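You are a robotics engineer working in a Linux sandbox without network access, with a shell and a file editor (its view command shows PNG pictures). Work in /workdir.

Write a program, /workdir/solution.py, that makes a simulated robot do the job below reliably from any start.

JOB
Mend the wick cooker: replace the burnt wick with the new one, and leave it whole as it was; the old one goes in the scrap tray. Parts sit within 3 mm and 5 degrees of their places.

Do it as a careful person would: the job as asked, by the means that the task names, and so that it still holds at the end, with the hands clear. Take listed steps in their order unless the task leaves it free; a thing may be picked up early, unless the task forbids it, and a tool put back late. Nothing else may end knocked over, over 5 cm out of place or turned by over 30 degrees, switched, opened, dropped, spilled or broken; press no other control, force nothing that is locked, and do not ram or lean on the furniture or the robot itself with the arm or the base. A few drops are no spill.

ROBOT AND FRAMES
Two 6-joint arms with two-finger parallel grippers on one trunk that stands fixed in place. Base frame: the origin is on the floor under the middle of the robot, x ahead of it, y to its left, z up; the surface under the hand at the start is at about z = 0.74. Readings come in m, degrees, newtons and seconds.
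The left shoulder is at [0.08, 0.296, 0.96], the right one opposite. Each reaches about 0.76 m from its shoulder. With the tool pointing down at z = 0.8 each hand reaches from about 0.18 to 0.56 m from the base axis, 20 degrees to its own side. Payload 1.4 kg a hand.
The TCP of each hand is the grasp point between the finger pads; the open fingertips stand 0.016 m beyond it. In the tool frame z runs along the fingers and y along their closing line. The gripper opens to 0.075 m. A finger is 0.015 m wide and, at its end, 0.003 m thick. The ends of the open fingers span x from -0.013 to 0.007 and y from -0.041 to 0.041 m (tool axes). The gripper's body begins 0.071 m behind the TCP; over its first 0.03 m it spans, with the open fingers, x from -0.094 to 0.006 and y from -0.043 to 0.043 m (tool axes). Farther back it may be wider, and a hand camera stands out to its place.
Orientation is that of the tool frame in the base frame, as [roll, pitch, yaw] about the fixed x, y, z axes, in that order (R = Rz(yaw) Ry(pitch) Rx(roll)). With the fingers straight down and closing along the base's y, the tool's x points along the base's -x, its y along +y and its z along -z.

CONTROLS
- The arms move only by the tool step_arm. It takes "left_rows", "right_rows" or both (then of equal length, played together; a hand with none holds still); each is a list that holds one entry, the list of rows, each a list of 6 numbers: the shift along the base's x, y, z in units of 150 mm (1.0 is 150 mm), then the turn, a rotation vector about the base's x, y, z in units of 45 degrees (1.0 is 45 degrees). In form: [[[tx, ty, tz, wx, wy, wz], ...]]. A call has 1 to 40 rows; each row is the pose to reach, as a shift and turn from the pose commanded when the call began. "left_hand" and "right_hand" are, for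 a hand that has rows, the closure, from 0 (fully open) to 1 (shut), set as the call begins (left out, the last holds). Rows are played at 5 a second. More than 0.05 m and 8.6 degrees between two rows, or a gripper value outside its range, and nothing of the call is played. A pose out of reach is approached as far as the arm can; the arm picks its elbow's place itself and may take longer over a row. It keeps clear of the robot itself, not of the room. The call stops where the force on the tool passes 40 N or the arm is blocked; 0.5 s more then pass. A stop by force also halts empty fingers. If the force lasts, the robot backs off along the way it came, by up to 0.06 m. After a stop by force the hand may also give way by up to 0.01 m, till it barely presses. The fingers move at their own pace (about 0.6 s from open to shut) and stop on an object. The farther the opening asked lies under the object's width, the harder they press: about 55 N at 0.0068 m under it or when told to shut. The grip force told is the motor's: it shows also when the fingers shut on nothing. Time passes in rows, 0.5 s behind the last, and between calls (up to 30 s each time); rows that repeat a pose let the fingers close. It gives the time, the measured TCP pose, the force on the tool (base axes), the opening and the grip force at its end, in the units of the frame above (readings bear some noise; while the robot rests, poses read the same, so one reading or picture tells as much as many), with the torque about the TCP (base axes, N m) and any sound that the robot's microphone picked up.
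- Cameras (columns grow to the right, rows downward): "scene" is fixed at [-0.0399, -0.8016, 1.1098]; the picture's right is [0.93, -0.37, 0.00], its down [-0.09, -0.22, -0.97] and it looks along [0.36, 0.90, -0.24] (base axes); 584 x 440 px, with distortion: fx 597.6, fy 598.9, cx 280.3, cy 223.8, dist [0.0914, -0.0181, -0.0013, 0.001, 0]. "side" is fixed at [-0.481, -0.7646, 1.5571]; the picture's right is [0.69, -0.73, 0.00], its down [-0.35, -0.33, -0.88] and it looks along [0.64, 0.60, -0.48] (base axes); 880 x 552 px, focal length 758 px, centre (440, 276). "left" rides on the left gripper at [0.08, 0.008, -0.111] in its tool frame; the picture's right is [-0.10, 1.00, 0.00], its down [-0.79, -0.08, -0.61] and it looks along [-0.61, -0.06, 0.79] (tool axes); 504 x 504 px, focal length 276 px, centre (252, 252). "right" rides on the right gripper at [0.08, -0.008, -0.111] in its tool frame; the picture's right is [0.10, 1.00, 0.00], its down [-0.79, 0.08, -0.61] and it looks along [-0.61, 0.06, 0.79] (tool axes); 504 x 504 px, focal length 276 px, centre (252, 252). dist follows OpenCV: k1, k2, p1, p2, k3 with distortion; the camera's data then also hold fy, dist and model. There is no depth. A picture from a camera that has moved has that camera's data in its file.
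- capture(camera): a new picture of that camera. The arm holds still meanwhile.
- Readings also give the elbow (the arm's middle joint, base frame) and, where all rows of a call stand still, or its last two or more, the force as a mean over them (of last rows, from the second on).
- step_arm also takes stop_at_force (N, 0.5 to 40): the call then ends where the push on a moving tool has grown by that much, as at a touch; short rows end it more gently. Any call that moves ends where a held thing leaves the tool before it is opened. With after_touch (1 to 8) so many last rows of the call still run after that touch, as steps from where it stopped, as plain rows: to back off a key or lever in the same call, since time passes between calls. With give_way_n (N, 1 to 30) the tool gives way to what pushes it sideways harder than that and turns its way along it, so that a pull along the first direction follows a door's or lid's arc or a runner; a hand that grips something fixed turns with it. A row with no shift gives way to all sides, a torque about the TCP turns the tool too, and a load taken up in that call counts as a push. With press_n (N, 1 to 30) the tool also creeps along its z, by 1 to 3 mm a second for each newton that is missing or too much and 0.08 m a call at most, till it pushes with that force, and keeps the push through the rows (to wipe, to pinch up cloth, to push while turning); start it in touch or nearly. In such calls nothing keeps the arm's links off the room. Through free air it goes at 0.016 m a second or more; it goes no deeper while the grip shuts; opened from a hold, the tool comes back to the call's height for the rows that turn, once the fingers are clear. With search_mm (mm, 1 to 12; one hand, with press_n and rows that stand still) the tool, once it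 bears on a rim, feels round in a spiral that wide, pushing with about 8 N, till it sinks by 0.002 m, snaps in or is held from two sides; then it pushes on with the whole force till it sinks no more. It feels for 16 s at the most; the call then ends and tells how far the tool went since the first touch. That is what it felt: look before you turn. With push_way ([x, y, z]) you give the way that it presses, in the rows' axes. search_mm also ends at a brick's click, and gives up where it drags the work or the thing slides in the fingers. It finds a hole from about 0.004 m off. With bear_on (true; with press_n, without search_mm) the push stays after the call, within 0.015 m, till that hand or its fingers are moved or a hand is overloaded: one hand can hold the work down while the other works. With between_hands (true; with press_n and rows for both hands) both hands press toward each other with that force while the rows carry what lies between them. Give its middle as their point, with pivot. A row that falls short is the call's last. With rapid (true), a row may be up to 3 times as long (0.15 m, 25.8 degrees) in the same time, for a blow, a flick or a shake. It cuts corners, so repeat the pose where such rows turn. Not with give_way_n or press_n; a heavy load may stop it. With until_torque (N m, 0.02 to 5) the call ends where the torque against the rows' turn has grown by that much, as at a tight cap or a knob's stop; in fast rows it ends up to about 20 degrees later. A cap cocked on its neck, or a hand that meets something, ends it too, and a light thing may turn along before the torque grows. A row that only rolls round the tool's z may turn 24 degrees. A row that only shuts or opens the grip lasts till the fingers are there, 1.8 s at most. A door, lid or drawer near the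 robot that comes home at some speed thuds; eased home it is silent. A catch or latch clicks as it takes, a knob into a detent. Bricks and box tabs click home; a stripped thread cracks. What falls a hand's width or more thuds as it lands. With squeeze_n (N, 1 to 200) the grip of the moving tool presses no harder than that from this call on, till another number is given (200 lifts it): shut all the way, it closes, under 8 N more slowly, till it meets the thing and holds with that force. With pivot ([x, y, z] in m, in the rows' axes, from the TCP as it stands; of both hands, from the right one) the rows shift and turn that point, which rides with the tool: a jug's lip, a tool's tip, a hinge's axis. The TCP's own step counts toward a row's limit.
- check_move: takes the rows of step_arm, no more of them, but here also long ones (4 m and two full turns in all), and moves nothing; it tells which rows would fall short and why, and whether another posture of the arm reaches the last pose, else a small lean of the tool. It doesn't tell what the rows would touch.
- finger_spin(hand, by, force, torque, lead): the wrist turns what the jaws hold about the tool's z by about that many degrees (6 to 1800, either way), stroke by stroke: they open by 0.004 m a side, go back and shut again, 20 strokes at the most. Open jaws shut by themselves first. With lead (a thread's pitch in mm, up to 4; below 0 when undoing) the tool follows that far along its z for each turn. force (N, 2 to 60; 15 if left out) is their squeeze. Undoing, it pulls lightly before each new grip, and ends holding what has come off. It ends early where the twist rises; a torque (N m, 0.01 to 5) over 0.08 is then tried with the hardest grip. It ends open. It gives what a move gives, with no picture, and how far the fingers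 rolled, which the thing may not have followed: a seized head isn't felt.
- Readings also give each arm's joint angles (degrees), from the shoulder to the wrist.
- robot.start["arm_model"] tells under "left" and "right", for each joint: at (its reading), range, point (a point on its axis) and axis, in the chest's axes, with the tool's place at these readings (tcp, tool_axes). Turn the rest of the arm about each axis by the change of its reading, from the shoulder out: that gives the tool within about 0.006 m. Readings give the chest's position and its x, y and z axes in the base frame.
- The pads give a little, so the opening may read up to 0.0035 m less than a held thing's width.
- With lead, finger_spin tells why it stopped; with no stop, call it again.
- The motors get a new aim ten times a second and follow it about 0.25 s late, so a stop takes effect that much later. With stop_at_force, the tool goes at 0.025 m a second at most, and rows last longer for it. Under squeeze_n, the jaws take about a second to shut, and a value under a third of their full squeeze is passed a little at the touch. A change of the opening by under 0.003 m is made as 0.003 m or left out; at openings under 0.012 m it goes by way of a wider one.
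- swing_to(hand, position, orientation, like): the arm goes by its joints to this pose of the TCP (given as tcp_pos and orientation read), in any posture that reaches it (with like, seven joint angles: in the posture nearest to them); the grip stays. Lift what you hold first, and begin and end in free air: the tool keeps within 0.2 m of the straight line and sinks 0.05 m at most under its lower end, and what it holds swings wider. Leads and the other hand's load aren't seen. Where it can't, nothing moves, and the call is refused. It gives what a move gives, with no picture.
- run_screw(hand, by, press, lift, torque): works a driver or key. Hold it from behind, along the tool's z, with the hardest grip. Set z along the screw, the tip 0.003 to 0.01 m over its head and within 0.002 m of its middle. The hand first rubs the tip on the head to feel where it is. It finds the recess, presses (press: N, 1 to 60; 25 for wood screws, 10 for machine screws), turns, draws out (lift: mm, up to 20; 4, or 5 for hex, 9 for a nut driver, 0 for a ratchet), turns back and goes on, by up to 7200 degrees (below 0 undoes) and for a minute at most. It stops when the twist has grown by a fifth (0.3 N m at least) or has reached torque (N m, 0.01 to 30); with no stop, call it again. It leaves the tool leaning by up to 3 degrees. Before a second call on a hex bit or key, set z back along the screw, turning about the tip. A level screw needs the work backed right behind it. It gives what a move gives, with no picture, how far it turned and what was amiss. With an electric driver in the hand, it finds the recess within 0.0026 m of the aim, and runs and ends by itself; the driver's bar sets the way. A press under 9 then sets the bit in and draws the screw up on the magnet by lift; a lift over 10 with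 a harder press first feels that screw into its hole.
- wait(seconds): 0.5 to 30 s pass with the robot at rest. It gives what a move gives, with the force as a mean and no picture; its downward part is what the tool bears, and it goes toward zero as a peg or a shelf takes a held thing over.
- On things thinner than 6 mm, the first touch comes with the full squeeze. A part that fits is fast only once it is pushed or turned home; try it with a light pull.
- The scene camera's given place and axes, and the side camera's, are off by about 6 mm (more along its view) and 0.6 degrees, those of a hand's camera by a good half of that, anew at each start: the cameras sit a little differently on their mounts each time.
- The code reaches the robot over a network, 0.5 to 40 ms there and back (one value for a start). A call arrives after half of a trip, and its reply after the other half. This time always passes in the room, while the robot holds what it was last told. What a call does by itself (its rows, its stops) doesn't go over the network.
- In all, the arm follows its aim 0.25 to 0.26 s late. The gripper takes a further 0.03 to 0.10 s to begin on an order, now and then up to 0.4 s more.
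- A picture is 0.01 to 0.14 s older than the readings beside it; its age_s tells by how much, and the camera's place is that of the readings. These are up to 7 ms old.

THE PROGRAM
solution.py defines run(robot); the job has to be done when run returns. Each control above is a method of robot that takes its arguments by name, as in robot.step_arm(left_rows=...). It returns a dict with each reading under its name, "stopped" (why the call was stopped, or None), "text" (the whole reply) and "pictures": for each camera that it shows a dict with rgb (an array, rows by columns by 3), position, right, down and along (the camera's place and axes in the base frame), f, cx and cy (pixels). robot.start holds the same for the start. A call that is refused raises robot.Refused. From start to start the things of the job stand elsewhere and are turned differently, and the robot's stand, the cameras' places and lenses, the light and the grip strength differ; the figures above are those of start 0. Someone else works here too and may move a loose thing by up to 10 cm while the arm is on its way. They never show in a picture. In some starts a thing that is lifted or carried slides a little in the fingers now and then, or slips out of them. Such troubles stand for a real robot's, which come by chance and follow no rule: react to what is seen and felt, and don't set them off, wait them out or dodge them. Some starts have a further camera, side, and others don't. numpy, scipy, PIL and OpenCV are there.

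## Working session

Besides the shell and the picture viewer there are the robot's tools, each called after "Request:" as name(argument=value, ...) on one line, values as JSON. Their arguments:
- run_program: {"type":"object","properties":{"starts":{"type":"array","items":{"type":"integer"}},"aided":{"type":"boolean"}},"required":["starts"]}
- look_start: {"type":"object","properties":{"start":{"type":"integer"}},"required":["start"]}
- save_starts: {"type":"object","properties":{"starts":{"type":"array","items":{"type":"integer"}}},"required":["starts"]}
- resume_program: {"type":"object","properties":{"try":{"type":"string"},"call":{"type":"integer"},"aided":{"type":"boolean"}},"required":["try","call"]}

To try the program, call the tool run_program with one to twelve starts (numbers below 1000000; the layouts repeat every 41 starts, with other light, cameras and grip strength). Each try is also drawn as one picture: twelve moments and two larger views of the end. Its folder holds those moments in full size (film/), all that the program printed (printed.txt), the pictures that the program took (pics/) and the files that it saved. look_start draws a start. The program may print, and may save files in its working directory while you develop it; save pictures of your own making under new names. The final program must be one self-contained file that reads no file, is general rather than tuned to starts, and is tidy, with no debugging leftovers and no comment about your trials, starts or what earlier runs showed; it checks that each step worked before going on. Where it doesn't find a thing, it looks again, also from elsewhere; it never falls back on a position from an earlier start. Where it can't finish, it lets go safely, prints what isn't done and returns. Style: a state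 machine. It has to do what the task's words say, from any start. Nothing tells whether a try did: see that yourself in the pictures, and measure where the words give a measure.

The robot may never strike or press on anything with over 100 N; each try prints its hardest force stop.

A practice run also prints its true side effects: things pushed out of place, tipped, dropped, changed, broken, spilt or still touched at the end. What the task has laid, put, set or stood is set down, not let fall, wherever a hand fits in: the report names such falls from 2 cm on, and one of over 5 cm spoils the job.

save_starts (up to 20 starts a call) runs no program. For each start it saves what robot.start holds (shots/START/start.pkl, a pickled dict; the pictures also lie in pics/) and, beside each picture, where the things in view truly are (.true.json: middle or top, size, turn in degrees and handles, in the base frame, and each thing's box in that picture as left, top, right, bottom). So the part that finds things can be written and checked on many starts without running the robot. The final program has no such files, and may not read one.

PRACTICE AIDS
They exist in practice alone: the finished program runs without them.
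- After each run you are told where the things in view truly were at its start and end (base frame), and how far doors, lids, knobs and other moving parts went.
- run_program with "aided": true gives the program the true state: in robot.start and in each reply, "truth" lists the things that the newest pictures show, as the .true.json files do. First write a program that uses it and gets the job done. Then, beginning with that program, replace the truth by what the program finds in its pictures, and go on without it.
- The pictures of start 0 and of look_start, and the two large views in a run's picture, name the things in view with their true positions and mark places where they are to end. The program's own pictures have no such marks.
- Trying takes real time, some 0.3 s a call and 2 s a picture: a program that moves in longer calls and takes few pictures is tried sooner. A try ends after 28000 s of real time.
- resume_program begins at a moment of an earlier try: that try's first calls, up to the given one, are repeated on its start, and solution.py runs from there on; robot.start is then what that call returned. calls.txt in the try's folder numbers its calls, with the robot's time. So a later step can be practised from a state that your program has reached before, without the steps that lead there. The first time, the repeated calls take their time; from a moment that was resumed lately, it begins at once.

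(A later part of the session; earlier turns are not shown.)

```bash
cd /workdir && cat src/30_view.py
```

```text
# ---------------------------------------------------------------- pictures and fitting

class View:
    """A picture from a hand's camera, which follows the arm's calibration."""

    def __init__(self, picture, arm, things):
        self.arm, self.things = arm, things
        self.rgb = np.ascontiguousarray(picture["rgb"][:, :, :3], np.float32)
        self.height, self.width = self.rgb.shape[:2]
        self.focal = float(picture["f"])
        self.centre = np.array([picture["cx"], picture["cy"]], float) - 0.5
        self.smooth = cv2.GaussianBlur(self.rgb, (0, 0), 0.6)
        self.white = float(np.percentile(self.rgb[:self.height // 2].mean(axis=-1), 85))
        self.hand = hand_shape(round(arm.opening, 3), 0.0015)
        self.update()

    def update(self):
        self.camera = self.arm.place @ self.arm.mount
        self.eye = self.camera[:3, 3]

    def project(self, points):
        c = (points - self.eye) @ self.camera[:3, :3]
        return c[..., :2] / np.maximum(c[..., 2:], 1e-3) * self.focal + self.centre

    def gradient(self, points, normals):
        """How fast each point's pixel moves along its normal as the point moves."""
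        c = (points - self.eye) @ self.camera[:3, :3]
        depth = np.maximum(c[:, 2:], 1e-3)
        return np.c_[normals, -(normals * c[:, :2] / depth).sum(axis=1)] @ self.camera[:3, :3].T * self.focal / depth

    def inside(self, pixels, margin=2):
        return ((pixels >= margin) & (pixels <= np.array([self.width, self.height]) - 1 - margin)).all(axis=-1)

    def sees(self, points, ignore=None):
        """Which points lie in the picture with neither the hand nor a known thing before them."""
        seen = self.inside(self.project(points)) & ((points - self.eye) @ self.camera[:3, 2] > 0.02)
        solids = [(thing.shape, thing.place) for thing in self.things if thing.known and ignore not in thing.lineage()]
        for shape, place in solids + ([(self.hand, self.arm.place)] if self.hand else []):
            back = inverse(place)
            seen[seen] = ~shape.hides(apply(back, self.eye), apply(back, points[seen]))
        return seen

    def sample(self, pixels, image=None):
        pixels = np.asarray(pixels, np.float32)
        grid = pixels.reshape(len(pixels), -1, 2)
        values = cv2.remap(self.smooth if image is None else image, grid[..., 0], grid[..., 1], cv2.INTER_LINEAR)
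        return values.reshape(pixels.shape[:-1] + values.shape[2:])

    def outline(self, thing):
        """The thing's visible edge points (own frame), their pixels and pixel normals."""
        place = thing.place
        points, tangents = thing.shape.edges(apply(inverse(place), self.eye))
        keep = self.sees(apply(place, points))
        points, tangents = points[keep], tangents[keep]
        pixels = self.project(apply(place, points))
        along = self.project(apply(place, points + 1e-4 * tangents)) - pixels
        return points, pixels, unit(along)[:, ::-1] * [1, -1]

    def edge_candidates(self, pixels, normals, reach, count=4):
        """Offsets along each normal at which the picture has an edge, and how clear each is (0 to 1)."""
        steps = np.arange(-reach - 1.5, reach + 1.6, 0.5)
        line = pixels[:, None] + steps[None, :, None] * normals[:, None]
        side = (normals[:, ::-1] * [1, -1])[:, None]
        before, middle, after = (self.sample(line + k * side) for k in (-1.2, 0, 1.2))
        profile = (before + middle + after) / 3
        across = np.linalg.norm(profile[:, 2:] - profile[:, :-2], axis=-1)
        lengthwise = np.linalg.norm(after - before, axis=-1)[:, 1:-1] / 2.4
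        level = profile[:, 1:-1].mean(axis=-1)
        a, b, c = across[:, :-2], across[:, 1:-1], across[:, 2:]
        strength = np.maximum(b - 1.5 * lengthwise[:, 1:-1], 0) / (3 + 0.06 * level[:, 1:-1])
        strength *= (b > a) & (b >= c) & (b > 0.4 * maximum_filter1d(across, 11, axis=1)[:, 1:-1])
        strength *= self.inside(line[:, 2:-2], 3)
        offsets = steps[2:-2] + 0.25 * (a - c) / np.minimum(a - 2 * b + c, -1e-6)
        best = np.argsort(-strength, axis=1)[:, :count]
        strength = np.take_along_axis(strength, best, 1)
        offsets = np.clip(np.take_along_axis(offsets, best, 1), -reach - 1, reach + 1)
        return offsets, strength ** 2 / (1 + strength ** 2)

    def on_edges(self, pixels, normals):
        """For each point of an outline, how clear an edge it lies on."""
        offsets, strength = self.edge_candidates(pixels, normals, 3)
        return (strength * (np.abs(offsets) < 1.2)).max(axis=1)

    def match(self, thing):
        """The share of the thing's outline that lies on edges; nothing if too little of it shows."""
        _, pixels, normals = self.outline(thing)
        return float(self.on_edges(pixels, normals).mean()) if len(pixels) >= 25 else 0.0

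    def shows_through(self, part, place):
        """How well the outlines that a lost part would hide at this place are seen all the same."""
        back, behind = inverse(place), []
        for thing in self.things:
            points, pixels, normals = self.outline(thing) if thing.known and thing is not part else ([], [], [])
            if len(points):
                hidden = part.shape.hides(apply(back, self.eye), apply(back @ thing.place, points))
                behind.extend(self.on_edges(pixels, normals)[hidden])
        return sum(behind) / (len(behind) + 10)

    def wrong_colour(self, thing, place):
        """Whether the picture lacks the thing's colour where its marks would show at this place."""
        marks = apply(place, thing.marks[~thing.shape.hides(apply(inverse(place), self.eye), thing.marks)])
        marks = marks[self.sees(marks, ignore=thing)]
        return len(marks) >= 4 and thing.colour(self.sample(self.project(marks)), self.white).mean() < 0.4

    def spill(self, thing):
        """The share of a band around the thing's silhouette that has the thing's colour as well."""
        corners = np.clip(self.project(apply(thing.place, thing.shape.cloud)), -2000, 2000).round().astype(np.int32)
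        mask = cv2.fillConvexPoly(np.zeros(self.rgb.shape[:2], np.uint8), cv2.convexHull(corners), 1)
        band = cv2.dilate(mask, np.ones((11, 11))) > cv2.dilate(mask, np.ones((3, 3)))
        return thing.colour(self.smooth[band], self.white).sum() / max(band.sum(), 1)

    def other_aims(self):
        """Changes of the joint offsets that swing the camera all round, if its aim is still in much doubt."""
        slopes = self.camera[:3, :2].T @ self.arm.jacobian[3:]
        doubt = slopes @ self.arm.doubt @ slopes.T
        if np.degrees(np.sqrt(np.trace(doubt))) < 2:
            return []
        return [self.arm.doubt @ slopes.T @ np.linalg.solve(doubt, np.radians(polar(6, way)[:2]))
                for way in range(0, 360, 45)]

    def shown(self, thing):
        """The share of the thing that is in the picture and behind nothing else."""
        return self.sees(apply(thing.place, thing.shape.points[::4]), ignore=thing).mean()

    def patches(self):
        """Labels for the smooth stretches that have the colour of the picture's bright upper half: the table."""
        log = np.log(cv2.GaussianBlur(self.rgb, (0, 0), 1.3) + 8)
        light = log.mean(axis=-1)
        tint = log - light[..., None]
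        slope = np.hypot(*(np.linalg.norm(cv2.Sobel(log, cv2.CV_32F, *order, scale=1 / 8), axis=-1)
                           for order in ((1, 0), (0, 1))))
        low, high = np.percentile(light[:self.height // 2], (70, 95))
        typical = (light >= low) & (light <= high) & (np.arange(self.height) < self.height // 2)[:, None]
        alike = np.linalg.norm(tint - np.median(tint[typical], axis=0), axis=-1) < 0.1
        alike &= (light > low - 0.55) & (slope < max(0.026, 3 * np.median(slope[typical])))
        alike = cv2.morphologyEx(alike.astype(np.uint8), cv2.MORPH_OPEN, np.ones((5, 5)))
        _, labels, stats, _ = cv2.connectedComponentsWithStats(alike, connectivity=4)
        return labels * (stats[:, cv2.CC_STAT_AREA] > 600)[labels]

    def edge_maps(self):
        """For eight directions of the normal, how clear an edge lies near each pixel, less the clutter around."""
        gx, gy = (cv2.Sobel(self.smooth, cv2.CV_32F, *order, scale=1 / 8) for order in ((1, 0), (0, 1)))
        scale = 3 + 0.06 * self.smooth.mean(axis=-1)
        maps = []
        for angle in np.arange(8) * np.pi / 8:
            c, s = float(np.cos(angle)), float(np.sin(angle))
            across, lengthwise = np.linalg.norm(gx * c + gy * s, axis=-1), np.linalg.norm(gy * c - gx * s, axis=-1)
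            strength = (np.maximum(across - 1.5 * lengthwise, 0) / scale) ** 2
            near = cv2.GaussianBlur(cv2.dilate(strength / (1 + strength), np.ones((3, 3))), (0, 0), 1.0)
            maps.append(near - 0.7 * cv2.blur(near, (21, 21)))
        return np.array(maps)

    def unexplained_edges(self):
        """The edge maps without the hand and without the outlines of the things that are known."""
        grid = np.dstack(np.meshgrid(np.arange(4, self.width, 8), np.arange(4, self.height, 8)))
        rays = np.dstack([(grid - self.centre) / self.focal, np.ones(grid.shape[:2])]).reshape(-1, 3)
        hand = self.hand.hides(self.arm.mount[:3, 3], apply(self.arm.mount, 0.25 * rays)).reshape(grid.shape[:2])
        taken = cv2.resize(hand.astype(np.uint8), (self.width, self.height), interpolation=cv2.INTER_NEAREST)
        for thing in self.things:
            for pixel in self.outline(thing)[1].round().astype(int) if thing.known else ():
                cv2.circle(taken, pixel.tolist(), 2, 1, -1)
        return self.edge_maps * (1 - taken)


WIDE = ((24, 12), (16, 8), (10, 5), (6, 3), (4, 1.5), (3, 0.8))
NARROW = WIDE[3:] + WIDE[-1:]
MIDDLING = WIDE[2:]


def spread(shift, lift, tilt, turn):
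    """How far a thing may be from where it is believed: sideways, in height (m), tilted and turned (degrees)."""
    return np.r_[shift, shift, lift, np.radians([tilt, tilt, turn])]


class Fit:
    """Moves the free things, and the arm's joint offsets, till their outlines lie on the picture's edges.

    The beliefs are left as they were until the fit is accepted."""

    def __init__(self, view, free, schedule, start=None, aim=np.zeros(6)):
        self.view, self.free = view, free
        arm, before = view.arm, self.state()
        self.restore((arm.offsets + aim, [(start or {}).get(thing, thing.local) for thing in free]))
        shown = [thing for thing in view.things if thing.known and any(t in free for t in thing.lineage())]
        prior = block_diag(np.linalg.inv(arm.doubt), *map(self.certainty, free))
        moved = np.r_[aim, np.zeros(6 * len(free))]
        for reach, blur in schedule:
            outlines = [(thing, *view.outline(thing)) for thing in shown]
            edges = [(*item, *view.edge_candidates(*item[2:], reach)) for item in outlines if len(item[1])]
            for _ in range(3):
                information, pull = prior.copy(), -prior @ moved
                for thing, points, pixels, normals, offsets, strength in edges:
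                    points = apply(thing.place, points)
                    misses = offsets - ((view.project(points) - pixels) * normals).sum(axis=1, keepdims=True)
                    weights = strength * np.exp(-0.5 * (misses / blur) ** 2)
                    weights /= (weights.sum(axis=1, keepdims=True) + 0.15) * 4 * blur ** 2
                    slopes = self.slopes(thing, points, normals)
                    information += slopes.T @ (slopes * weights.sum(axis=1, keepdims=True))
                    pull += slopes.T @ (weights * misses).sum(axis=1)
                step = np.linalg.solve(information, pull)
                moved += step
                self.advance(step)
        self.matches = {thing: view.match(thing) for thing in shown}
        self.quality = min(self.matches[thing] for thing in free)
        self.shown = min(view.shown(thing) for thing in free)
        self.miscoloured = any(view.wrong_colour(thing, thing.place) for thing in free if thing.colour)
        self.spills = {thing: view.spill(thing) for thing in free if thing.colour}
        counts = [len(points) for _, points, _, _ in outlines]
        self.score = np.dot(list(self.matches.values()), counts) / max(sum(counts), 1)
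        self.strain = np.abs(moved[6:] / np.concatenate(list(free.values()))).max()
        self.doubt = np.linalg.inv(information)
        self.result = self.state()
        self.places = {thing: thing.place for thing in free}
        self.locals = {thing: thing.local for thing in free}
        self.restore(before)
        surprise = [np.linalg.norm(difference(self.locals[thing], thing.local) / free[thing]) for thing in free if thing.known]
        self.merit = self.score - 0.025 * min(max(surprise, default=0), 4)

    def certainty(self, thing):
        """How firmly the thing is held where it starts; a round one isn't let spin."""
        axis = np.r_[0, 0, 0, thing.place[:3, 2]]
        return np.diag(self.free[thing] ** -2) + np.outer(axis, axis) * 1e6 * (not thing.period)

    def polished(self):
        """The fit, carried on from its result for as long as its start holds it back."""
        fit = self
        for _ in range(3):
            if fit.strain > 1.5:
                fit = Fit(self.view, self.free, MIDDLING, fit.locals)
        return max(self, fit, key=lambda either: either.score)

    def varied(self, thing, change):
        """A further fit, begun from this one's result with the thing turned in its own frame."""
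        return Fit(self.view, self.free, NARROW, {**self.locals, thing: self.locals[thing] @ change})

    def slopes(self, thing, points, normals):
        """How each edge point's pixel moves with each of the unknowns."""
        arm, lineage = self.view.arm, thing.lineage()
        gradient = self.view.gradient(points, normals)

        def about(carrier):
            if carrier not in lineage and carrier is not arm:
                return np.zeros((len(points), 6))
            return np.c_[gradient, np.cross(points - carrier.place[:3, 3], gradient)]

        return np.hstack([-about(arm) @ arm.jacobian * (arm not in lineage), *map(about, self.free)])

    def advance(self, step):
        steps = step.reshape(-1, 6)
        places = [thing.relative(nudged(thing.place, change)) for thing, change in zip(self.free, steps[1:])]
        self.restore((self.view.arm.offsets + steps[0], places))

    def state(self):
        return self.view.arm.offsets, [thing.local for thing in self.free]

    def restore(self, state):
        self.view.arm.calibrate(state[0])
        for thing, local in zip(self.free, state[1]):
            thing.local = local
        self.view.update()

    def accept(self):
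        self.restore(self.result)
        self.view.arm.doubt = self.doubt[:6, :6]
        for thing, variances in zip(self.free, self.doubt.diagonal().reshape(-1, 6)[1:]):
            thing.slack = np.sqrt(variances[:2].sum())


def table_grid(step, centre, radius):
    """Points of the table's plane within the radius, in front of the robot."""
    ticks = step * np.arange(-round(radius / step), round(radius / step) + 1)
    points = np.array([[centre[0] + x, centre[1] + y, TABLE] for x in ticks for y in ticks
                       if np.hypot(x, y) <= radius + step / 2])
    return points[(points[:, 0] > 0.08) & (points[:, 0] < 0.85)]


def best_apart(scored, count, apart=0.02, allowed=lambda place: True):
    """The best of the (score, place) pairs, no two of them at the same spot and tilted alike."""
    chosen = []
    for _, place in sorted(scored, key=lambda pair: -pair[0]):
        if len(chosen) == count:
            break
        if all(np.linalg.norm((place - other)[:3, 2:] * [0.05, 1]) > apart for other in chosen) and allowed(place):
            chosen.append(place)
    return chosen


def colour_guesses(view, thing, radius, height):
    """Spots where a drum of this size would cover much of the thing's colour and no bare table."""
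    step = 0.005
    x, y = np.meshgrid(np.arange(0.1, 0.85, step), np.arange(-0.65, 0.65, step), indexing="ij")
    ticks = np.arange(-radius, radius + step / 2, step)
    disc = np.hypot(*np.meshgrid(ticks, ticks)) <= radius
    evidence = thing.colour(view.smooth, view.white).astype(np.float32) - (view.patches > 0)
    layers = [view.sample(view.project(np.stack([x, y, np.full_like(x, TABLE + z)], axis=-1)), evidence)
              for z in (0.005, height / 2, height)]
    score = cv2.filter2D(np.mean(layers, axis=0), -1, disc / disc.sum(), borderType=cv2.BORDER_CONSTANT)
    peaks = (score == cv2.dilate(score, np.ones((15, 15)))) & (score > 0.15)
    return best_apart([(s, pose([*spot, TABLE])) for s, *spot in zip(score[peaks], x[peaks], y[peaks])], 2, radius)


def outline_guesses(view, shape, rests, centre, radius):
    """Places near the centre for the shape, resting in the given ways, each with how well it explains the edges."""
    ticks = np.linspace(-0.048, 0.048, 25)
    shifts = np.array([[x, y, 0] for x in ticks for y in ticks])
    lens = np.array([[view.focal, 0, 0], [0, view.focal, 0], [*view.centre + 0.5, 1]])
    to_picture = (view.camera[:3, :3] @ lens).astype(np.float32)
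    offsets = (shifts @ to_picture).astype(np.float32).T[:, :, None]
    edges, scored = np.pad(view.unexplained_edges(), ((0, 0), (0, 1), (0, 1))), []
    spots = table_grid(0.096, centre, radius)
    for spot, rest in itertools.product(spots[view.inside(view.project(spots), -60)], rests):
        place = shifted(rest, spot)
        eye = apply(inverse(place), view.eye)
        points, tangents = shape.edges(eye)
        facing = np.flatnonzero(~shape.hides(eye, points))
        facing = facing[::1 + len(facing) // 120]
        points, ahead = apply(place, points[facing]), apply(place, points[facing] + 1e-4 * tangents[facing])
        along = view.project(ahead) - view.project(points)
        ways = np.round(np.arctan2(-along[:, 0], along[:, 1]) * 8 / np.pi).astype(int) % 8
        x, y, depth = offsets + ((points - view.eye).astype(np.float32) @ to_picture).T[:, None]
        columns, rows = (np.clip(value / depth, -1, size).astype(int) for value, size in ((x, view.width), (y, view.height)))
        scores = edges[ways, rows, columns].mean(axis=1)
        scored.append((scores.max(), shifted(place, shifts[scores.argmax()])))
    return scored
```

```bash
cd /workdir && cat src/40_chain.py src/45_arm.py src/50_scene.py
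```

```text
# ---------------------------------------------------------------- the arms

class Trouble(Exception):
    """A step didn't work."""


class Chain:
    """One arm's six joints, from the model that the robot reports."""

    def __init__(self, start, side):
        model = start["arm_model"][side]
        self.used = [i for i, (low, high) in enumerate(model["range"]) if high > low]
        chest = pose(start["chest position"], squared(start["chest axes"]).T)
        self.home = np.radians(np.array(model["at"])[self.used])
        self.limits = np.radians(np.array(model["range"])[self.used])
        self.points = apply(chest, np.array(model["point"])[self.used])
        self.axes = unit(np.array(model["axis"])[self.used] @ chest[:3, :3].T)
        self.tool = chest @ pose(model["tcp"], squared(model["tool_axes"]).T)

    def forward(self, q):
        """The tool's pose and the Jacobian."""
        R, t = np.eye(3), np.zeros(3)
        axes, points = np.empty((6, 3)), np.empty((6, 3))
        for i in range(6):
            axes[i], points[i] = R @ self.axes[i], R @ self.points[i] + t
            R = R @ rot(self.axes[i] * (q[i] - self.home[i]))
            t = points[i] - R @ self.points[i]
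        T = pose(t, R) @ self.tool
        return T, np.vstack([np.cross(axes, T[:3, 3] - points).T, axes.T])

    def solve(self, T, q):
        """Joint angles for the pose, sought from q, and by how much they miss it."""
        scale = np.array([1, 1, 1, 0.2, 0.2, 0.2])
        for _ in range(25):
            now, jacobian = self.forward(q)
            error = difference(T, now) * scale
            if np.abs(error).max() < 1e-5:
                break
            A = jacobian * scale[:, None]
            step = np.linalg.solve(A.T @ A + 2e-5 * np.eye(6), A.T @ error)
            q = np.clip(q + step * min(1.0, 0.5 / np.abs(step).max()), *self.limits.T)
        return q, float(np.linalg.norm(error))

    def refine(self, T, q):
        """Joint angles that agree best with both the rounded joint readings and the pose reading."""
        now, jacobian = self.forward(q)
        weight = np.array([1, 1, 1, 0.1, 0.1, 0.1])
        A = np.vstack([jacobian * weight[:, None], 0.1 * np.eye(6)])
        return q + np.linalg.lstsq(A, np.r_[difference(T, now) * weight, np.zeros(6)], rcond=None)[0]


COARSE = spread(0.004, 0.005, 2, 3)
FINE = spread(0.0014, 0.002, 1.2, 1.5)
FINEST = spread(0.0007, 0.0025, 0.8, 0.6)


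class Arm:
    """One arm with its hand and camera.

    Its joints read wrong by offsets that are learnt from pictures. They also sag and stick, so each command
    leads its joint by what the load and the friction take, and the last millimetres are made by short pulses."""

    PLAY = np.radians([0.45, 0.15, 1.15, 1.3, 1.1, 0.9])            # what friction takes from a moving joint
    PLAY_PER_LEVER = np.radians([0, 3.6, 0, 0, 0, 0])
    PLAY_PER_NEWTON = np.radians([0, 0.08, 0, 0, 0, 0])
    SAG_PER_LEVER = np.radians([0, 0.3, 1.05, 0, 0, 0])
    COMPLIANCE = 1 / np.array([80, 80, 80, 14, 10, 10])             # radians per N m
    BREAKAWAY = np.array([2.5, 1.58, 1.45, 1.2, 1.35, 1.45])        # the least pulse that moves a joint, in plays
    PULSE_GAIN = np.array([0.65, 0.8, 0.6, 0.42, 0.42, 0.5])
    PULSE_SCATTER = np.radians([0.09, 0.3, 0.24, 0.12, 0.05, 0.08])
    LONGEST_PULSE = np.radians(0.7)
    STILL = np.radians(0.12)
    LIMIT_MARGIN = np.radians([[5, 5], [5, 5], [24, 5], [5, 5], [8, 8], [5, 5]]) * [1, -1]

    def __init__(self, robot, side):
        self.robot, self.side = robot, side
        self.chain = Chain(robot.start, side)
        self.offsets = np.zeros(6)
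        self.doubt = np.diag(np.radians([1.0, 1.5, 1.5, 3.0, 2.0, 2.0]) ** 2)
        self.read(robot.start)
        self.aim, self.looked_from = self.reading, self.q
        self.stuck = np.zeros(6)
        self.mount = self.load = None

    def read(self, reply):
        side = self.side
        turn = Rotation.from_euler("xyz", reply[side + "_orientation"], degrees=True).as_matrix()
        angles = np.radians(np.array(reply[side + "_joint angles"])[self.chain.used])
        self.reading = self.chain.refine(pose(reply[side + "_tcp_pos"], turn), angles)
        self.opening = reply[side + "_opening"]
        self.calibrate(self.offsets)

    def calibrate(self, offsets):
        self.offsets, self.q = offsets, self.reading + offsets
        self.place, self.jacobian = self.chain.forward(self.q)

    def picture(self):
        picture = self.robot.capture(camera=self.side)["pictures"][self.side]
        if self.mount is None:
            axes = squared([picture[key] for key in ("right", "down", "along")]).T
            self.mount = inverse(self.chain.forward(self.reading)[0]) @ pose(picture["position"], axes)
        drift = 0.001 + 0.008 * np.linalg.norm(self.q - self.looked_from)
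        self.doubt = self.doubt + np.eye(6) * drift ** 2
        self.looked_from = self.q
        return picture

    def heading_to(self, point):
        return bearing(point - self.chain.points[0])

    def distance_to(self, point):
        return float(np.linalg.norm((point - self.chain.points[0])[:2]))

    def joints(self, target, near=None):
        """Joint angles for a pose of the tool, well within the limits, or None."""
        if near is None:
            near = np.radians([-self.heading_to(target[:3, 3]), 20, 85, 45, 90, 0])
        q, miss = self.chain.solve(target, near)
        low, high = (self.chain.limits + self.LIMIT_MARGIN).T
        free = (q >= np.minimum(low, self.q - 0.01)) & (q <= np.maximum(high, self.q + 0.01))
        return q if miss < 0.001 and free.all() else None

    def line(self, target, pace, start=None):
        """Joint angles along the straight way to the pose, or None where it can't be kept."""
        q = self.q if start is None else start
        begin = self.chain.forward(q)[0]
        step = difference(target, begin)
        n = int(max(np.linalg.norm(step[:3]), 0.25 * np.linalg.norm(step[3:])) / pace) + 1
        path = []
        for k in range(n):
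            q = self.joints(nudged(begin, step * (k + 1) / n), q)
            if q is None:
                return None
            path.append(q)
        return path

    def friction(self, q):
        """The lead that holds the arm and its load at q, and the further lead that keeps each joint moving."""
        tool, jacobian = self.chain.forward(q)
        sag, play = self.SAG_PER_LEVER * jacobian[2], self.PLAY + self.PLAY_PER_LEVER * np.abs(jacobian[2])
        if self.load:
            lift = self.load.weight * UP
            sag += self.COMPLIANCE * (np.r_[lift, np.cross(tool[:3, :3] @ self.load.local[:3, 3], lift)] @ jacobian)
            play += self.PLAY_PER_NEWTON * self.load.weight
        return sag, play

    def command(self, aims, **options):
        """Plays joint aims as rows."""
        joints, poses = [self.aim], [self.chain.forward(self.aim)[0]]
        for aim in aims:
            aim = np.clip(aim - self.offsets, *(self.chain.limits + [0.005, -0.005]).T)
            step = difference(self.chain.forward(aim)[0], poses[-1])
            n = int(max(np.linalg.norm(step[:3]) / 0.045, np.linalg.norm(step[3:]) / np.radians(7.8))) + 1
            for q in np.linspace(joints[-1], aim, n + 1)[1:]:
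                joints.append(q)
                poses.append(self.chain.forward(q)[0])
        for first in range(0, len(poses) - 1, 40):
            steps = [difference(T, poses[first]) for T in poses[first + 1:first + 41]]
            rows = [(step / np.repeat([0.15, np.pi / 4], 3)).tolist() for step in steps]
            reply = self.robot.step_arm(**{self.side + "_rows": [rows]}, **options)
            self.read(reply)
            self.aim = joints[first + len(rows)]
            if reply["stopped"] or "short" in reply["text"] or "commanded pose is now" in reply["text"]:
                self.aim = self.reading
                raise Trouble(f"the {self.side} arm {reply['stopped'] or 'fell short'}")

    def follow(self, path):
        """Runs along a list of joint angles and ends with the commands relaxed."""
        path = np.array([self.q, *path])
        ways = np.zeros_like(path)
        for joint in range(6):
            mark = 0
            for k in range(1, len(path)):
                change = path[k, joint] - path[mark, joint]
                if abs(change) > self.STILL:
                    ways[mark + 1:k + 1, joint], mark = np.sign(change), k
            ways[mark + 1:, joint] = ways[mark, joint]
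        ways[0] = 0.8 * ways[1]
        sags, plays = np.array([self.friction(q) for q in path]).swapaxes(0, 1)
        aims = list(path + sags + ways * plays)
        self.command(aims + [aims[-1], aims[-1], path[-1] + sags[-1]])

    def move(self, target, pace=0.01):
        path = self.line(target, pace)
        if path is None:
            raise Trouble(f"the {self.side} arm can't reach far enough")
        self.follow(path)

    def pulse(self, change):
        """Shifts the joints a little; where that is less than a stick-slip jump, by a brief command."""
        before, size = self.q, np.abs(change)
        sag, play = self.friction(before)
        way, brief = np.sign(change) * (size > np.radians(0.04)), size < self.LONGEST_PULSE
        lead = np.where(brief, self.BREAKAWAY * play + size / self.PULSE_GAIN, play + size) + self.stuck
        rest, push = before + sag, way * lead
        self.command([rest + push * ~brief] * (1 if brief.all() else 3) + [rest + push, rest + way * size / 2])
        idle = way * (self.q - before) < 0.3 * size
        self.stuck = np.where(way == 0, self.stuck, np.minimum(self.stuck + 0.2 * play, 0.8 * play) * idle)

    def error(self, target, point=(0, 0, 0)):
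        """The shift of a point of the tool, and the turn, that are missing to the pose."""
        return np.r_[apply(target, point) - apply(self.place, point), difference(target, self.place)[3:]]

    def miss(self, target, tolerance, point=(0, 0, 0)):
        """The largest of the errors, in tolerances."""
        return float(np.abs(self.error(target, point) / tolerance).max())

    def steer(self, target, tolerance, point=(0, 0, 0)):
        """One pulse toward the pose, by those joints that gain more than they scatter. False if none would."""
        moves, turns = self.jacobian[:3], self.jacobian[3:]
        effect = np.vstack([moves + np.cross(turns.T, self.place[:3, :3] @ point).T, turns]) / tolerance[:, None]
        error = self.error(target, point) / tolerance
        scatter = (np.linalg.norm(effect, axis=0) * self.PULSE_SCATTER) ** 2

        def option(used):
            change = np.linalg.lstsq(effect * used, error, rcond=None)[0] * used
            return np.sum((error - effect @ change) ** 2) + scatter @ used, change

        change = min(map(option, itertools.product((0, 1), repeat=6)), key=lambda pair: pair[0])[1]
        if change.any():
            self.pulse(change * min(1, 0.04 / np.abs(change).max()))
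        return change.any()

    def settle(self, target, tolerance, point=(0, 0, 0)):
        """Brings the tool, and above all the given point of it, to the pose."""
        if self.miss(target, COARSE, point) > 2:
            self.move(target, 0.008)
        for _ in range(8):
            if self.miss(target, tolerance, point) < 1 or not self.steer(target, tolerance, point):
                break

    def grip(self, opening, force=200, rows=5):
        closure = float(np.clip(1 - opening / OPEN, 0, 1))
        rest = self.q + self.friction(self.q)[0]
        self.command([rest] * rows, **{self.side + "_hand": closure}, squeeze_n=force)



# ---------------------------------------------------------------- what is where

GOOD_MATCH, FAIR_MATCH, FOUND_MATCH = 0.6, 0.45, 0.52
STANDING = spread(0.02, 0.0003, 0.1, 15)
STEADY = spread(0.005, 0.0003, 0.1, 2)
SEATED = spread(0.003, 0.003, 2, 10)
HELD = spread(0.008, 0.006, 4, 10)
FALLEN = spread(0.012, 0.012, 10, 15)


class TableMap:
    """The parts of the table that some picture has shown bare."""

    CELL = 0.005
    CORNER = np.array([0.05, -0.8])

    def __init__(self):
        x, y = np.meshgrid(np.arange(170), np.arange(320), indexing="ij")
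        self.points = np.dstack([np.dstack([x, y]) * self.CELL + self.CORNER, np.full(x.shape, TABLE)])
        self.bare = np.zeros(x.shape, bool)

    def within(self, centre, radius):
        return np.linalg.norm(self.points[..., :2] - centre[:2], axis=-1) < radius

    def add(self, view, cooker):
        """Takes in those table-like stretches of the picture that reach the cooker or what is known to be table."""
        pixels = view.project(self.points).round().astype(int)
        inside = view.inside(pixels) & (np.linalg.norm(self.points - view.eye, axis=-1) < 0.75)
        labels = view.patches[pixels[..., 1] * inside, pixels[..., 0] * inside] * inside
        known = self.bare | self.within(cooker.place[:3, 3], 0.15)
        for label in np.unique(labels[known & (labels > 0)]):
            patch = labels == label
            if (patch & known).sum() > max(60, 0.04 * patch.sum()):
                self.bare |= patch

    def room(self, also_free=()):
        """For each cell, the distance to the nearest one that may be taken or beyond the table."""
        free = self.bare
        for thing in also_free:
            free = free | self.within(thing.place[:3, 3], thing.radius + 0.03)
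        return cv2.distanceTransform(np.pad(free, 1).astype(np.uint8), cv2.DIST_L2, 5)[1:-1, 1:-1] * self.CELL

    def tops(self, thing, reach):
        """For each cell, how high the thing rises over the table within reach of it."""
        points, tops = apply(thing.place, thing.shape.cloud), np.zeros(self.bare.shape, np.float32)
        np.maximum.at(tops, self.cells(points), points[:, 2] - TABLE)
        return cv2.dilate(tops, cv2.getStructuringElement(cv2.MORPH_ELLIPSE, (1 + 2 * round(reach / self.CELL),) * 2))

    def cells(self, points):
        index = np.round((points[..., :2] - self.CORNER) / self.CELL).astype(int)
        return tuple(np.clip(index, 0, np.array(self.bare.shape) - 1).T)


class Scene:
    """The things of the job, and the ways to find them in pictures."""

    def __init__(self):
        self.cooker = Thing("cooker", cooker_shape(), is_green, ring_points(0.07, DECK + 0.0001))
        self.tray = Thing("scrap tray", tray_shape(), is_red, ring_points(0.055, TRAY_FLOOR + 0.0001))
        ring = np.vstack([ring_points(0.074, z) for z in (-0.0001, 0.0059)])
        knob = np.vstack([ring_points(0.003, 0.0991, 6), ring_points(0.0077, 0.092, 8)])
        cloth = np.vstack([ring_points(0.0255, 0.0501), ring_points(0.0281, 0.043)])
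        self.support = Part("pan support", support_shape(), is_dark, ring, 120, body=SUPPORT_RING, weight=3.0,
                            pad=0.017, width=0.0064, opening=0.04, force=200, seat=LEG_TOP, entry=PIN_TOP, clear=0.18)
        self.chimney = Part("chimney", chimney_shape(), is_brass, knob, 120, body=CHIMNEY_TUBE, weight=1.4,
                            pad=0.091, width=0.015, opening=0.03, force=200, seat=DECK, entry=COLLAR_TOP, clear=0.133)
        self.burnt, self.fresh = (
            Part(name, wick_shape(), colour, cloth, 0, body=WICK_TUBE, weight=0.4,
                 pad=0.029, width=0.055, opening=OPEN, force=30, seat=DECK, entry=TUBE_TOP, clear=0.127)
            for name, colour in (("burnt wick", is_dark), ("new wick", is_pale)))
        self.parts = [self.support, self.chimney, self.burnt, self.fresh]
        self.things = [self.cooker, self.tray, *self.parts]
        for part in (self.support, self.chimney, self.burnt):
            part.parent, part.local = self.cooker, pose(part.seat * UP)
        self.table = TableMap()

    def look(self, arm):
        return View(arm.picture(), arm, self.things)

    def standing(self):
        """The things whose places are known and that no hand holds."""
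        return [thing for thing in self.things if thing.known and not isinstance(thing.parent, Arm)]

    def home(self, part):
        return self.tray if part is self.burnt else self.cooker

    def is_home(self, part):
        """Whether the part is where the job wants it at the end."""
        if part.parent is not self.home(part):
            return False
        if part is self.burnt:
            return not part.fallen
        turned = wrap(turn_of(part.local), part.period) if part.period else 0
        offset = np.linalg.norm((part.local[:3, 3] - part.seat * UP) / [0.005, 0.005, 0.003])
        return offset < 1 and max(tilt_of(part.local), abs(turned)) < 4

    @staticmethod
    def freedoms(thing):
        """How far the thing and what carries it may be from where they are believed to be."""
        return {link: FALLEN if link.fallen else STANDING if link.parent is None else SEATED
                for link in thing.lineage()[::-1]}

    def bearer(self, part, place):
        """What a part at this place rests on: the tray, the cooker, or None for the table."""
        middle = apply(place, part.shape.cloud.mean(axis=0))
        if self.tray.known and (np.abs(apply(inverse(self.tray.place), middle))[:2] < TRAY_SIZE[:2] / 2).all():
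            return self.tray
        if self.cooker.known and np.linalg.norm((middle - self.cooker.place[:3, 3])[:2]) < 0.1:
            return self.cooker
        return None

    # ---- measuring

    @staticmethod
    def measure_mount(view):
        """How well the fingers in the picture matched, and where the camera sits on its hand by them."""
        arm = view.arm
        fingers = Thing("fingers", finger_edges(arm.opening, arm.side, inverse(arm.mount)))
        fingers.parent, fingers.local = arm, arm.mount
        view.things, view.hand = [fingers], None
        starts = [arm.mount @ pose([x, y, 0]) for x, y in itertools.product((-0.004, 0, 0.004), repeat=2)]
        fit = max((Fit(view, {fingers: spread(0.004, 0.004, 0.35, 0.35)}, MIDDLING, {fingers: start})
                   for start in starts), key=lambda fit: fit.quality)
        return fit.quality, arm.mount @ inverse(fit.locals[fingers]) @ arm.mount

    def accept_best(self, fits, least=FAIR_MATCH):
        """Takes the best of the fits that match well enough.

        Only its spokes tell how the chimney is turned, and only its stripe which end of a fallen wick is up."""
        best = max((fit for fit in fits if fit.quality >= least), key=lambda fit: fit.merit, default=None)
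        if best is None:
            return False
        for part in best.free:
            if part is self.chimney:
                spun = (best.varied(part, pose(rotation=rot_z(turn))) for turn in (-24, -16, -8, 8, 16, 24))
                best = max(best, *spun, key=lambda fit: fit.merit)
            elif part.fallen and not part.period:
                flipped = best.varied(part, part.end_for_end)
                best = flipped if flipped.score > best.score + 0.03 else best
        best.accept()
        return True

    def overlap(self, part, place, shape=None):
        """How deep the part would be in the table or in another thing at this place; below 0 if it would float."""
        shape = shape or part.shape
        gaps = [gap(shape, place, other.shape, other.place) for other in self.standing() if other is not part]
        return -min([apply(place, shape.cloud)[:, 2].min() - TABLE, *gaps])

    def refit(self, view, free):
        """Measures standing things that should be about where they are believed to be."""
        fits = [Fit(view, free, schedule).polished() for schedule in (NARROW, WIDE)]
        if max(fit.quality for fit in fits) < GOOD_MATCH:
            best = max(fits, key=lambda fit: fit.score)
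            worst = min(free, key=best.matches.get)
            steps = np.diag(free[worst] * np.repeat([0.7, 2], 3))[:6 if worst.period else 5]
            for step in np.vstack([steps, -steps]):
                if np.abs(step[:3]).max() > 0.002 or np.abs(step[3:]).max() > 0.03:
                    fits.append(Fit(view, free, WIDE[1:], {worst: worst.relative(nudged(worst.place, step))}).polished())
            fits += [Fit(view, free, WIDE, aim=aim).polished() for aim in view.other_aims()]
        return self.accept_best(fits)

    def calibrate(self, view):
        """Corrects the arm by the things in view. One that shows well but doesn't agree with the rest is lost."""
        in_view = [thing for thing in self.standing() if thing.parent is None and view.shown(thing) > 0.4]
        for count in range(len(in_view), 0, -1):
            for agreeing in itertools.combinations(in_view, count):
                if self.refit(view, {thing: STEADY + spread(thing.slack, 0, 0, 0) for thing in agreeing}):
                    for thing in in_view:
                        if thing not in (self.cooker, *agreeing) and view.shown(thing) > 0.8:
                            thing.lose()
                    return

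    def refit_load(self, view):
        """Measures the part in the hand, which may have slid down or swung between the fingers."""
        arm, part = view.arm, view.arm.load
        fits = [Fit(view, {part: HELD}, NARROW).polished()]
        if fits[0].quality < GOOD_MATCH:
            for drop, swung in itertools.product(np.arange(-0.016, 0.025, 0.008), (0, -12, 12)):
                hand = nudged(arm.place, np.r_[-drop * UP, np.radians(swung) * arm.place[:3, 1]])
                fit = Fit(view, {part: HELD}, WIDE[1:], {part: part.relative(hand @ part.local)}).polished()
                if self.overlap(part, fit.places[part]) < 0.005:
                    fits.append(fit)
        return self.accept_best(fits)

    # ---- finding

    def find_cooker(self, view):
        cooker = self.cooker
        free = {cooker: spread(0.04, 0.0003, 0.1, 20)}
        fits = [Fit(view, free, WIDE[:1] + WIDE, {cooker: guess @ pose(rotation=rot_z(turn))})
                for guess in colour_guesses(view, cooker, 0.095, 0.05) for turn in range(0, 120, 20)]
        if not self.accept_best(fit for fit in fits if fit.shown > 0.7 and fit.score > FAIR_MATCH and not fit.miscoloured):
            return False
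        choices = [cooker.local @ pose(rotation=rot_z(turn)) for turn in (0, 120, 240)]
        cooker.local = max(choices, key=lambda choice: self.knob_match(view, choice))
        return True

    def knob_match(self, view, place):
        """How well one of the three turns that the legs allow puts the knob and the filler cap."""
        if self.cooker.last_seen is not None:
            return -abs(turn_of(inverse(self.cooker.last_seen) @ place))
        brass = np.vstack([ring_points(0.006, 0.0641, 6) + polar(0.0682, 31),
                           ring_points(0.007, 0, 6)[:, [0, 2, 1]] + [0, -0.107, 0.0623]])
        self.cooker.local = place
        colours = view.sample(view.project(apply(place, brass)))
        return view.match(self.cooker) + 0.05 * is_brass(colours, view.white).mean()

    def find_tray(self, view):
        tray = self.tray
        fits = [Fit(view, {tray: STANDING}, WIDE, {tray: guess @ pose(rotation=rot_z(turn))})
                for guess in colour_guesses(view, tray, 0.068, 0.028) for turn in range(0, 180, 30)]
        return self.accept_best(fit for fit in fits if fit.shown > 0.7 and not fit.miscoloured and fit.spills[tray] < 0.04)

    def drop_guesses(self, part):
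        """Where the part would be if it had fallen straight down from where it was last seen."""
        last = part.last_seen
        guesses = [shifted(last, -drop * UP) for drop in (0, 0.012, 0.024) if last[2, 3] - drop > TABLE]
        upright = rot_z(turn_of(last))
        if self.bearer(part, last) is self.cooker:
            return guesses + [pose(apply(self.cooker.place, (part.seat + lift) * UP), upright) for lift in (0, 0.012)]
        return guesses + [pose([*last[:2, 3], TABLE], upright)]

    def guesses(self, view, part, radius):
        """Guesses in batches, each with its freedom: under where the part was, upright, lying, propped on the cooker."""
        lost = part.last_seen is not None
        centre = part.last_seen[:3, 3] if lost else TABLE_MIDDLE

        def ends(place):
            """The ways round in which the part can be where its body is guessed."""
            ways = [place, place @ part.end_for_end] if part is not self.support else [place]
            return [way for way in ways if (way[2, 2] > -0.7 or lost and not part.period)
                    and (part is self.chimney or not view.wrong_colour(part, way))]

        def batch(rests, around, reach, count):
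            places = best_apart(outline_guesses(view, part.body, rests, around, reach), count,
                                allowed=lambda place: ends(place) and self.overlap(part, place, part.body) < 0.015)
            turns = range(0, 120, 15) if part is self.support else [0]
            return [way @ pose(rotation=rot_z(turn)) for place in places for way in ends(place) for turn in turns]

        if lost:
            yield self.drop_guesses(part), FALLEN
        yield batch(part.rests([0]), centre, radius, 4), STANDING
        if lost and part is not self.support:
            yield batch(part.rests([90]), centre, radius, 6), FALLEN
        if lost and self.cooker.known and view.shown(self.cooker) > 0.5:
            rests = part.rests(np.linspace(0, 90, 10 if part is self.support else 7), np.arange(0, PIN_TOP, 0.0275))
            yield batch(rests, self.cooker.place[:3, 3], 0.12, 6), FALLEN

    def credible(self, part, fit):
        """Whether the fit has the part resting in a way it can, and matches well enough for a place so likely."""
        place = fit.places[part]
        middle, tilt = apply(place, part.shape.cloud.mean(axis=0)), tilt_of(place)
        propped = any(gap(part.shape, place, other.shape, other.place) < 0.008
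                      for other in self.standing() if other is not part)
        over_table = propped or part.last_seen is None or self.table.bare[self.table.within(middle, 0.03)].any()
        least = FAIR_MATCH + 0.07 * (tilt > 25) + 0.18 * (not over_table)
        return (fit.quality > least and fit.shown > 0.5 and not fit.miscoloured
                and -0.008 < self.overlap(part, place) < 0.006 and (propped or abs(wrap(tilt, 90)) < 13))

    def find_part(self, view, part, radius):
        """Looks for the part within the radius of where it was last seen."""
        if part.last_seen is not None and self.cooker.known and view.shown(self.cooker) > 0.5:
            self.refit(view, {self.cooker: STEADY})
        found = []
        for guesses, freedom in self.guesses(view, part, radius):
            fits = [Fit(view, {part: freedom}, WIDE[1:], {part: guess}).polished() for guess in guesses]
            found += [fit for fit in fits if self.credible(part, fit)]
            if any(fit.quality > GOOD_MATCH + 0.05 for fit in found):
                break
        if not self.accept_best(found, FOUND_MATCH):
            return False
        place = part.place
        if part.period and part.last_seen is not None:
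            turned = turn_of(inverse(part.last_seen) @ place)
            place = place @ pose(rotation=rot_z(wrap(turned, part.period) - turned))
        part.put(place, self.bearer(part, place))
        part.fallen |= part.parent is not None or tilt_of(place) > 0.5 or abs(place[2, 3] - TABLE) > 0.001
        return True

    def find(self, view, thing, radius=0.9):
        if thing is self.cooker:
            return self.find_cooker(view)
        if thing is self.tray:
            return self.find_tray(view)
        return self.find_part(view, thing, radius)
```

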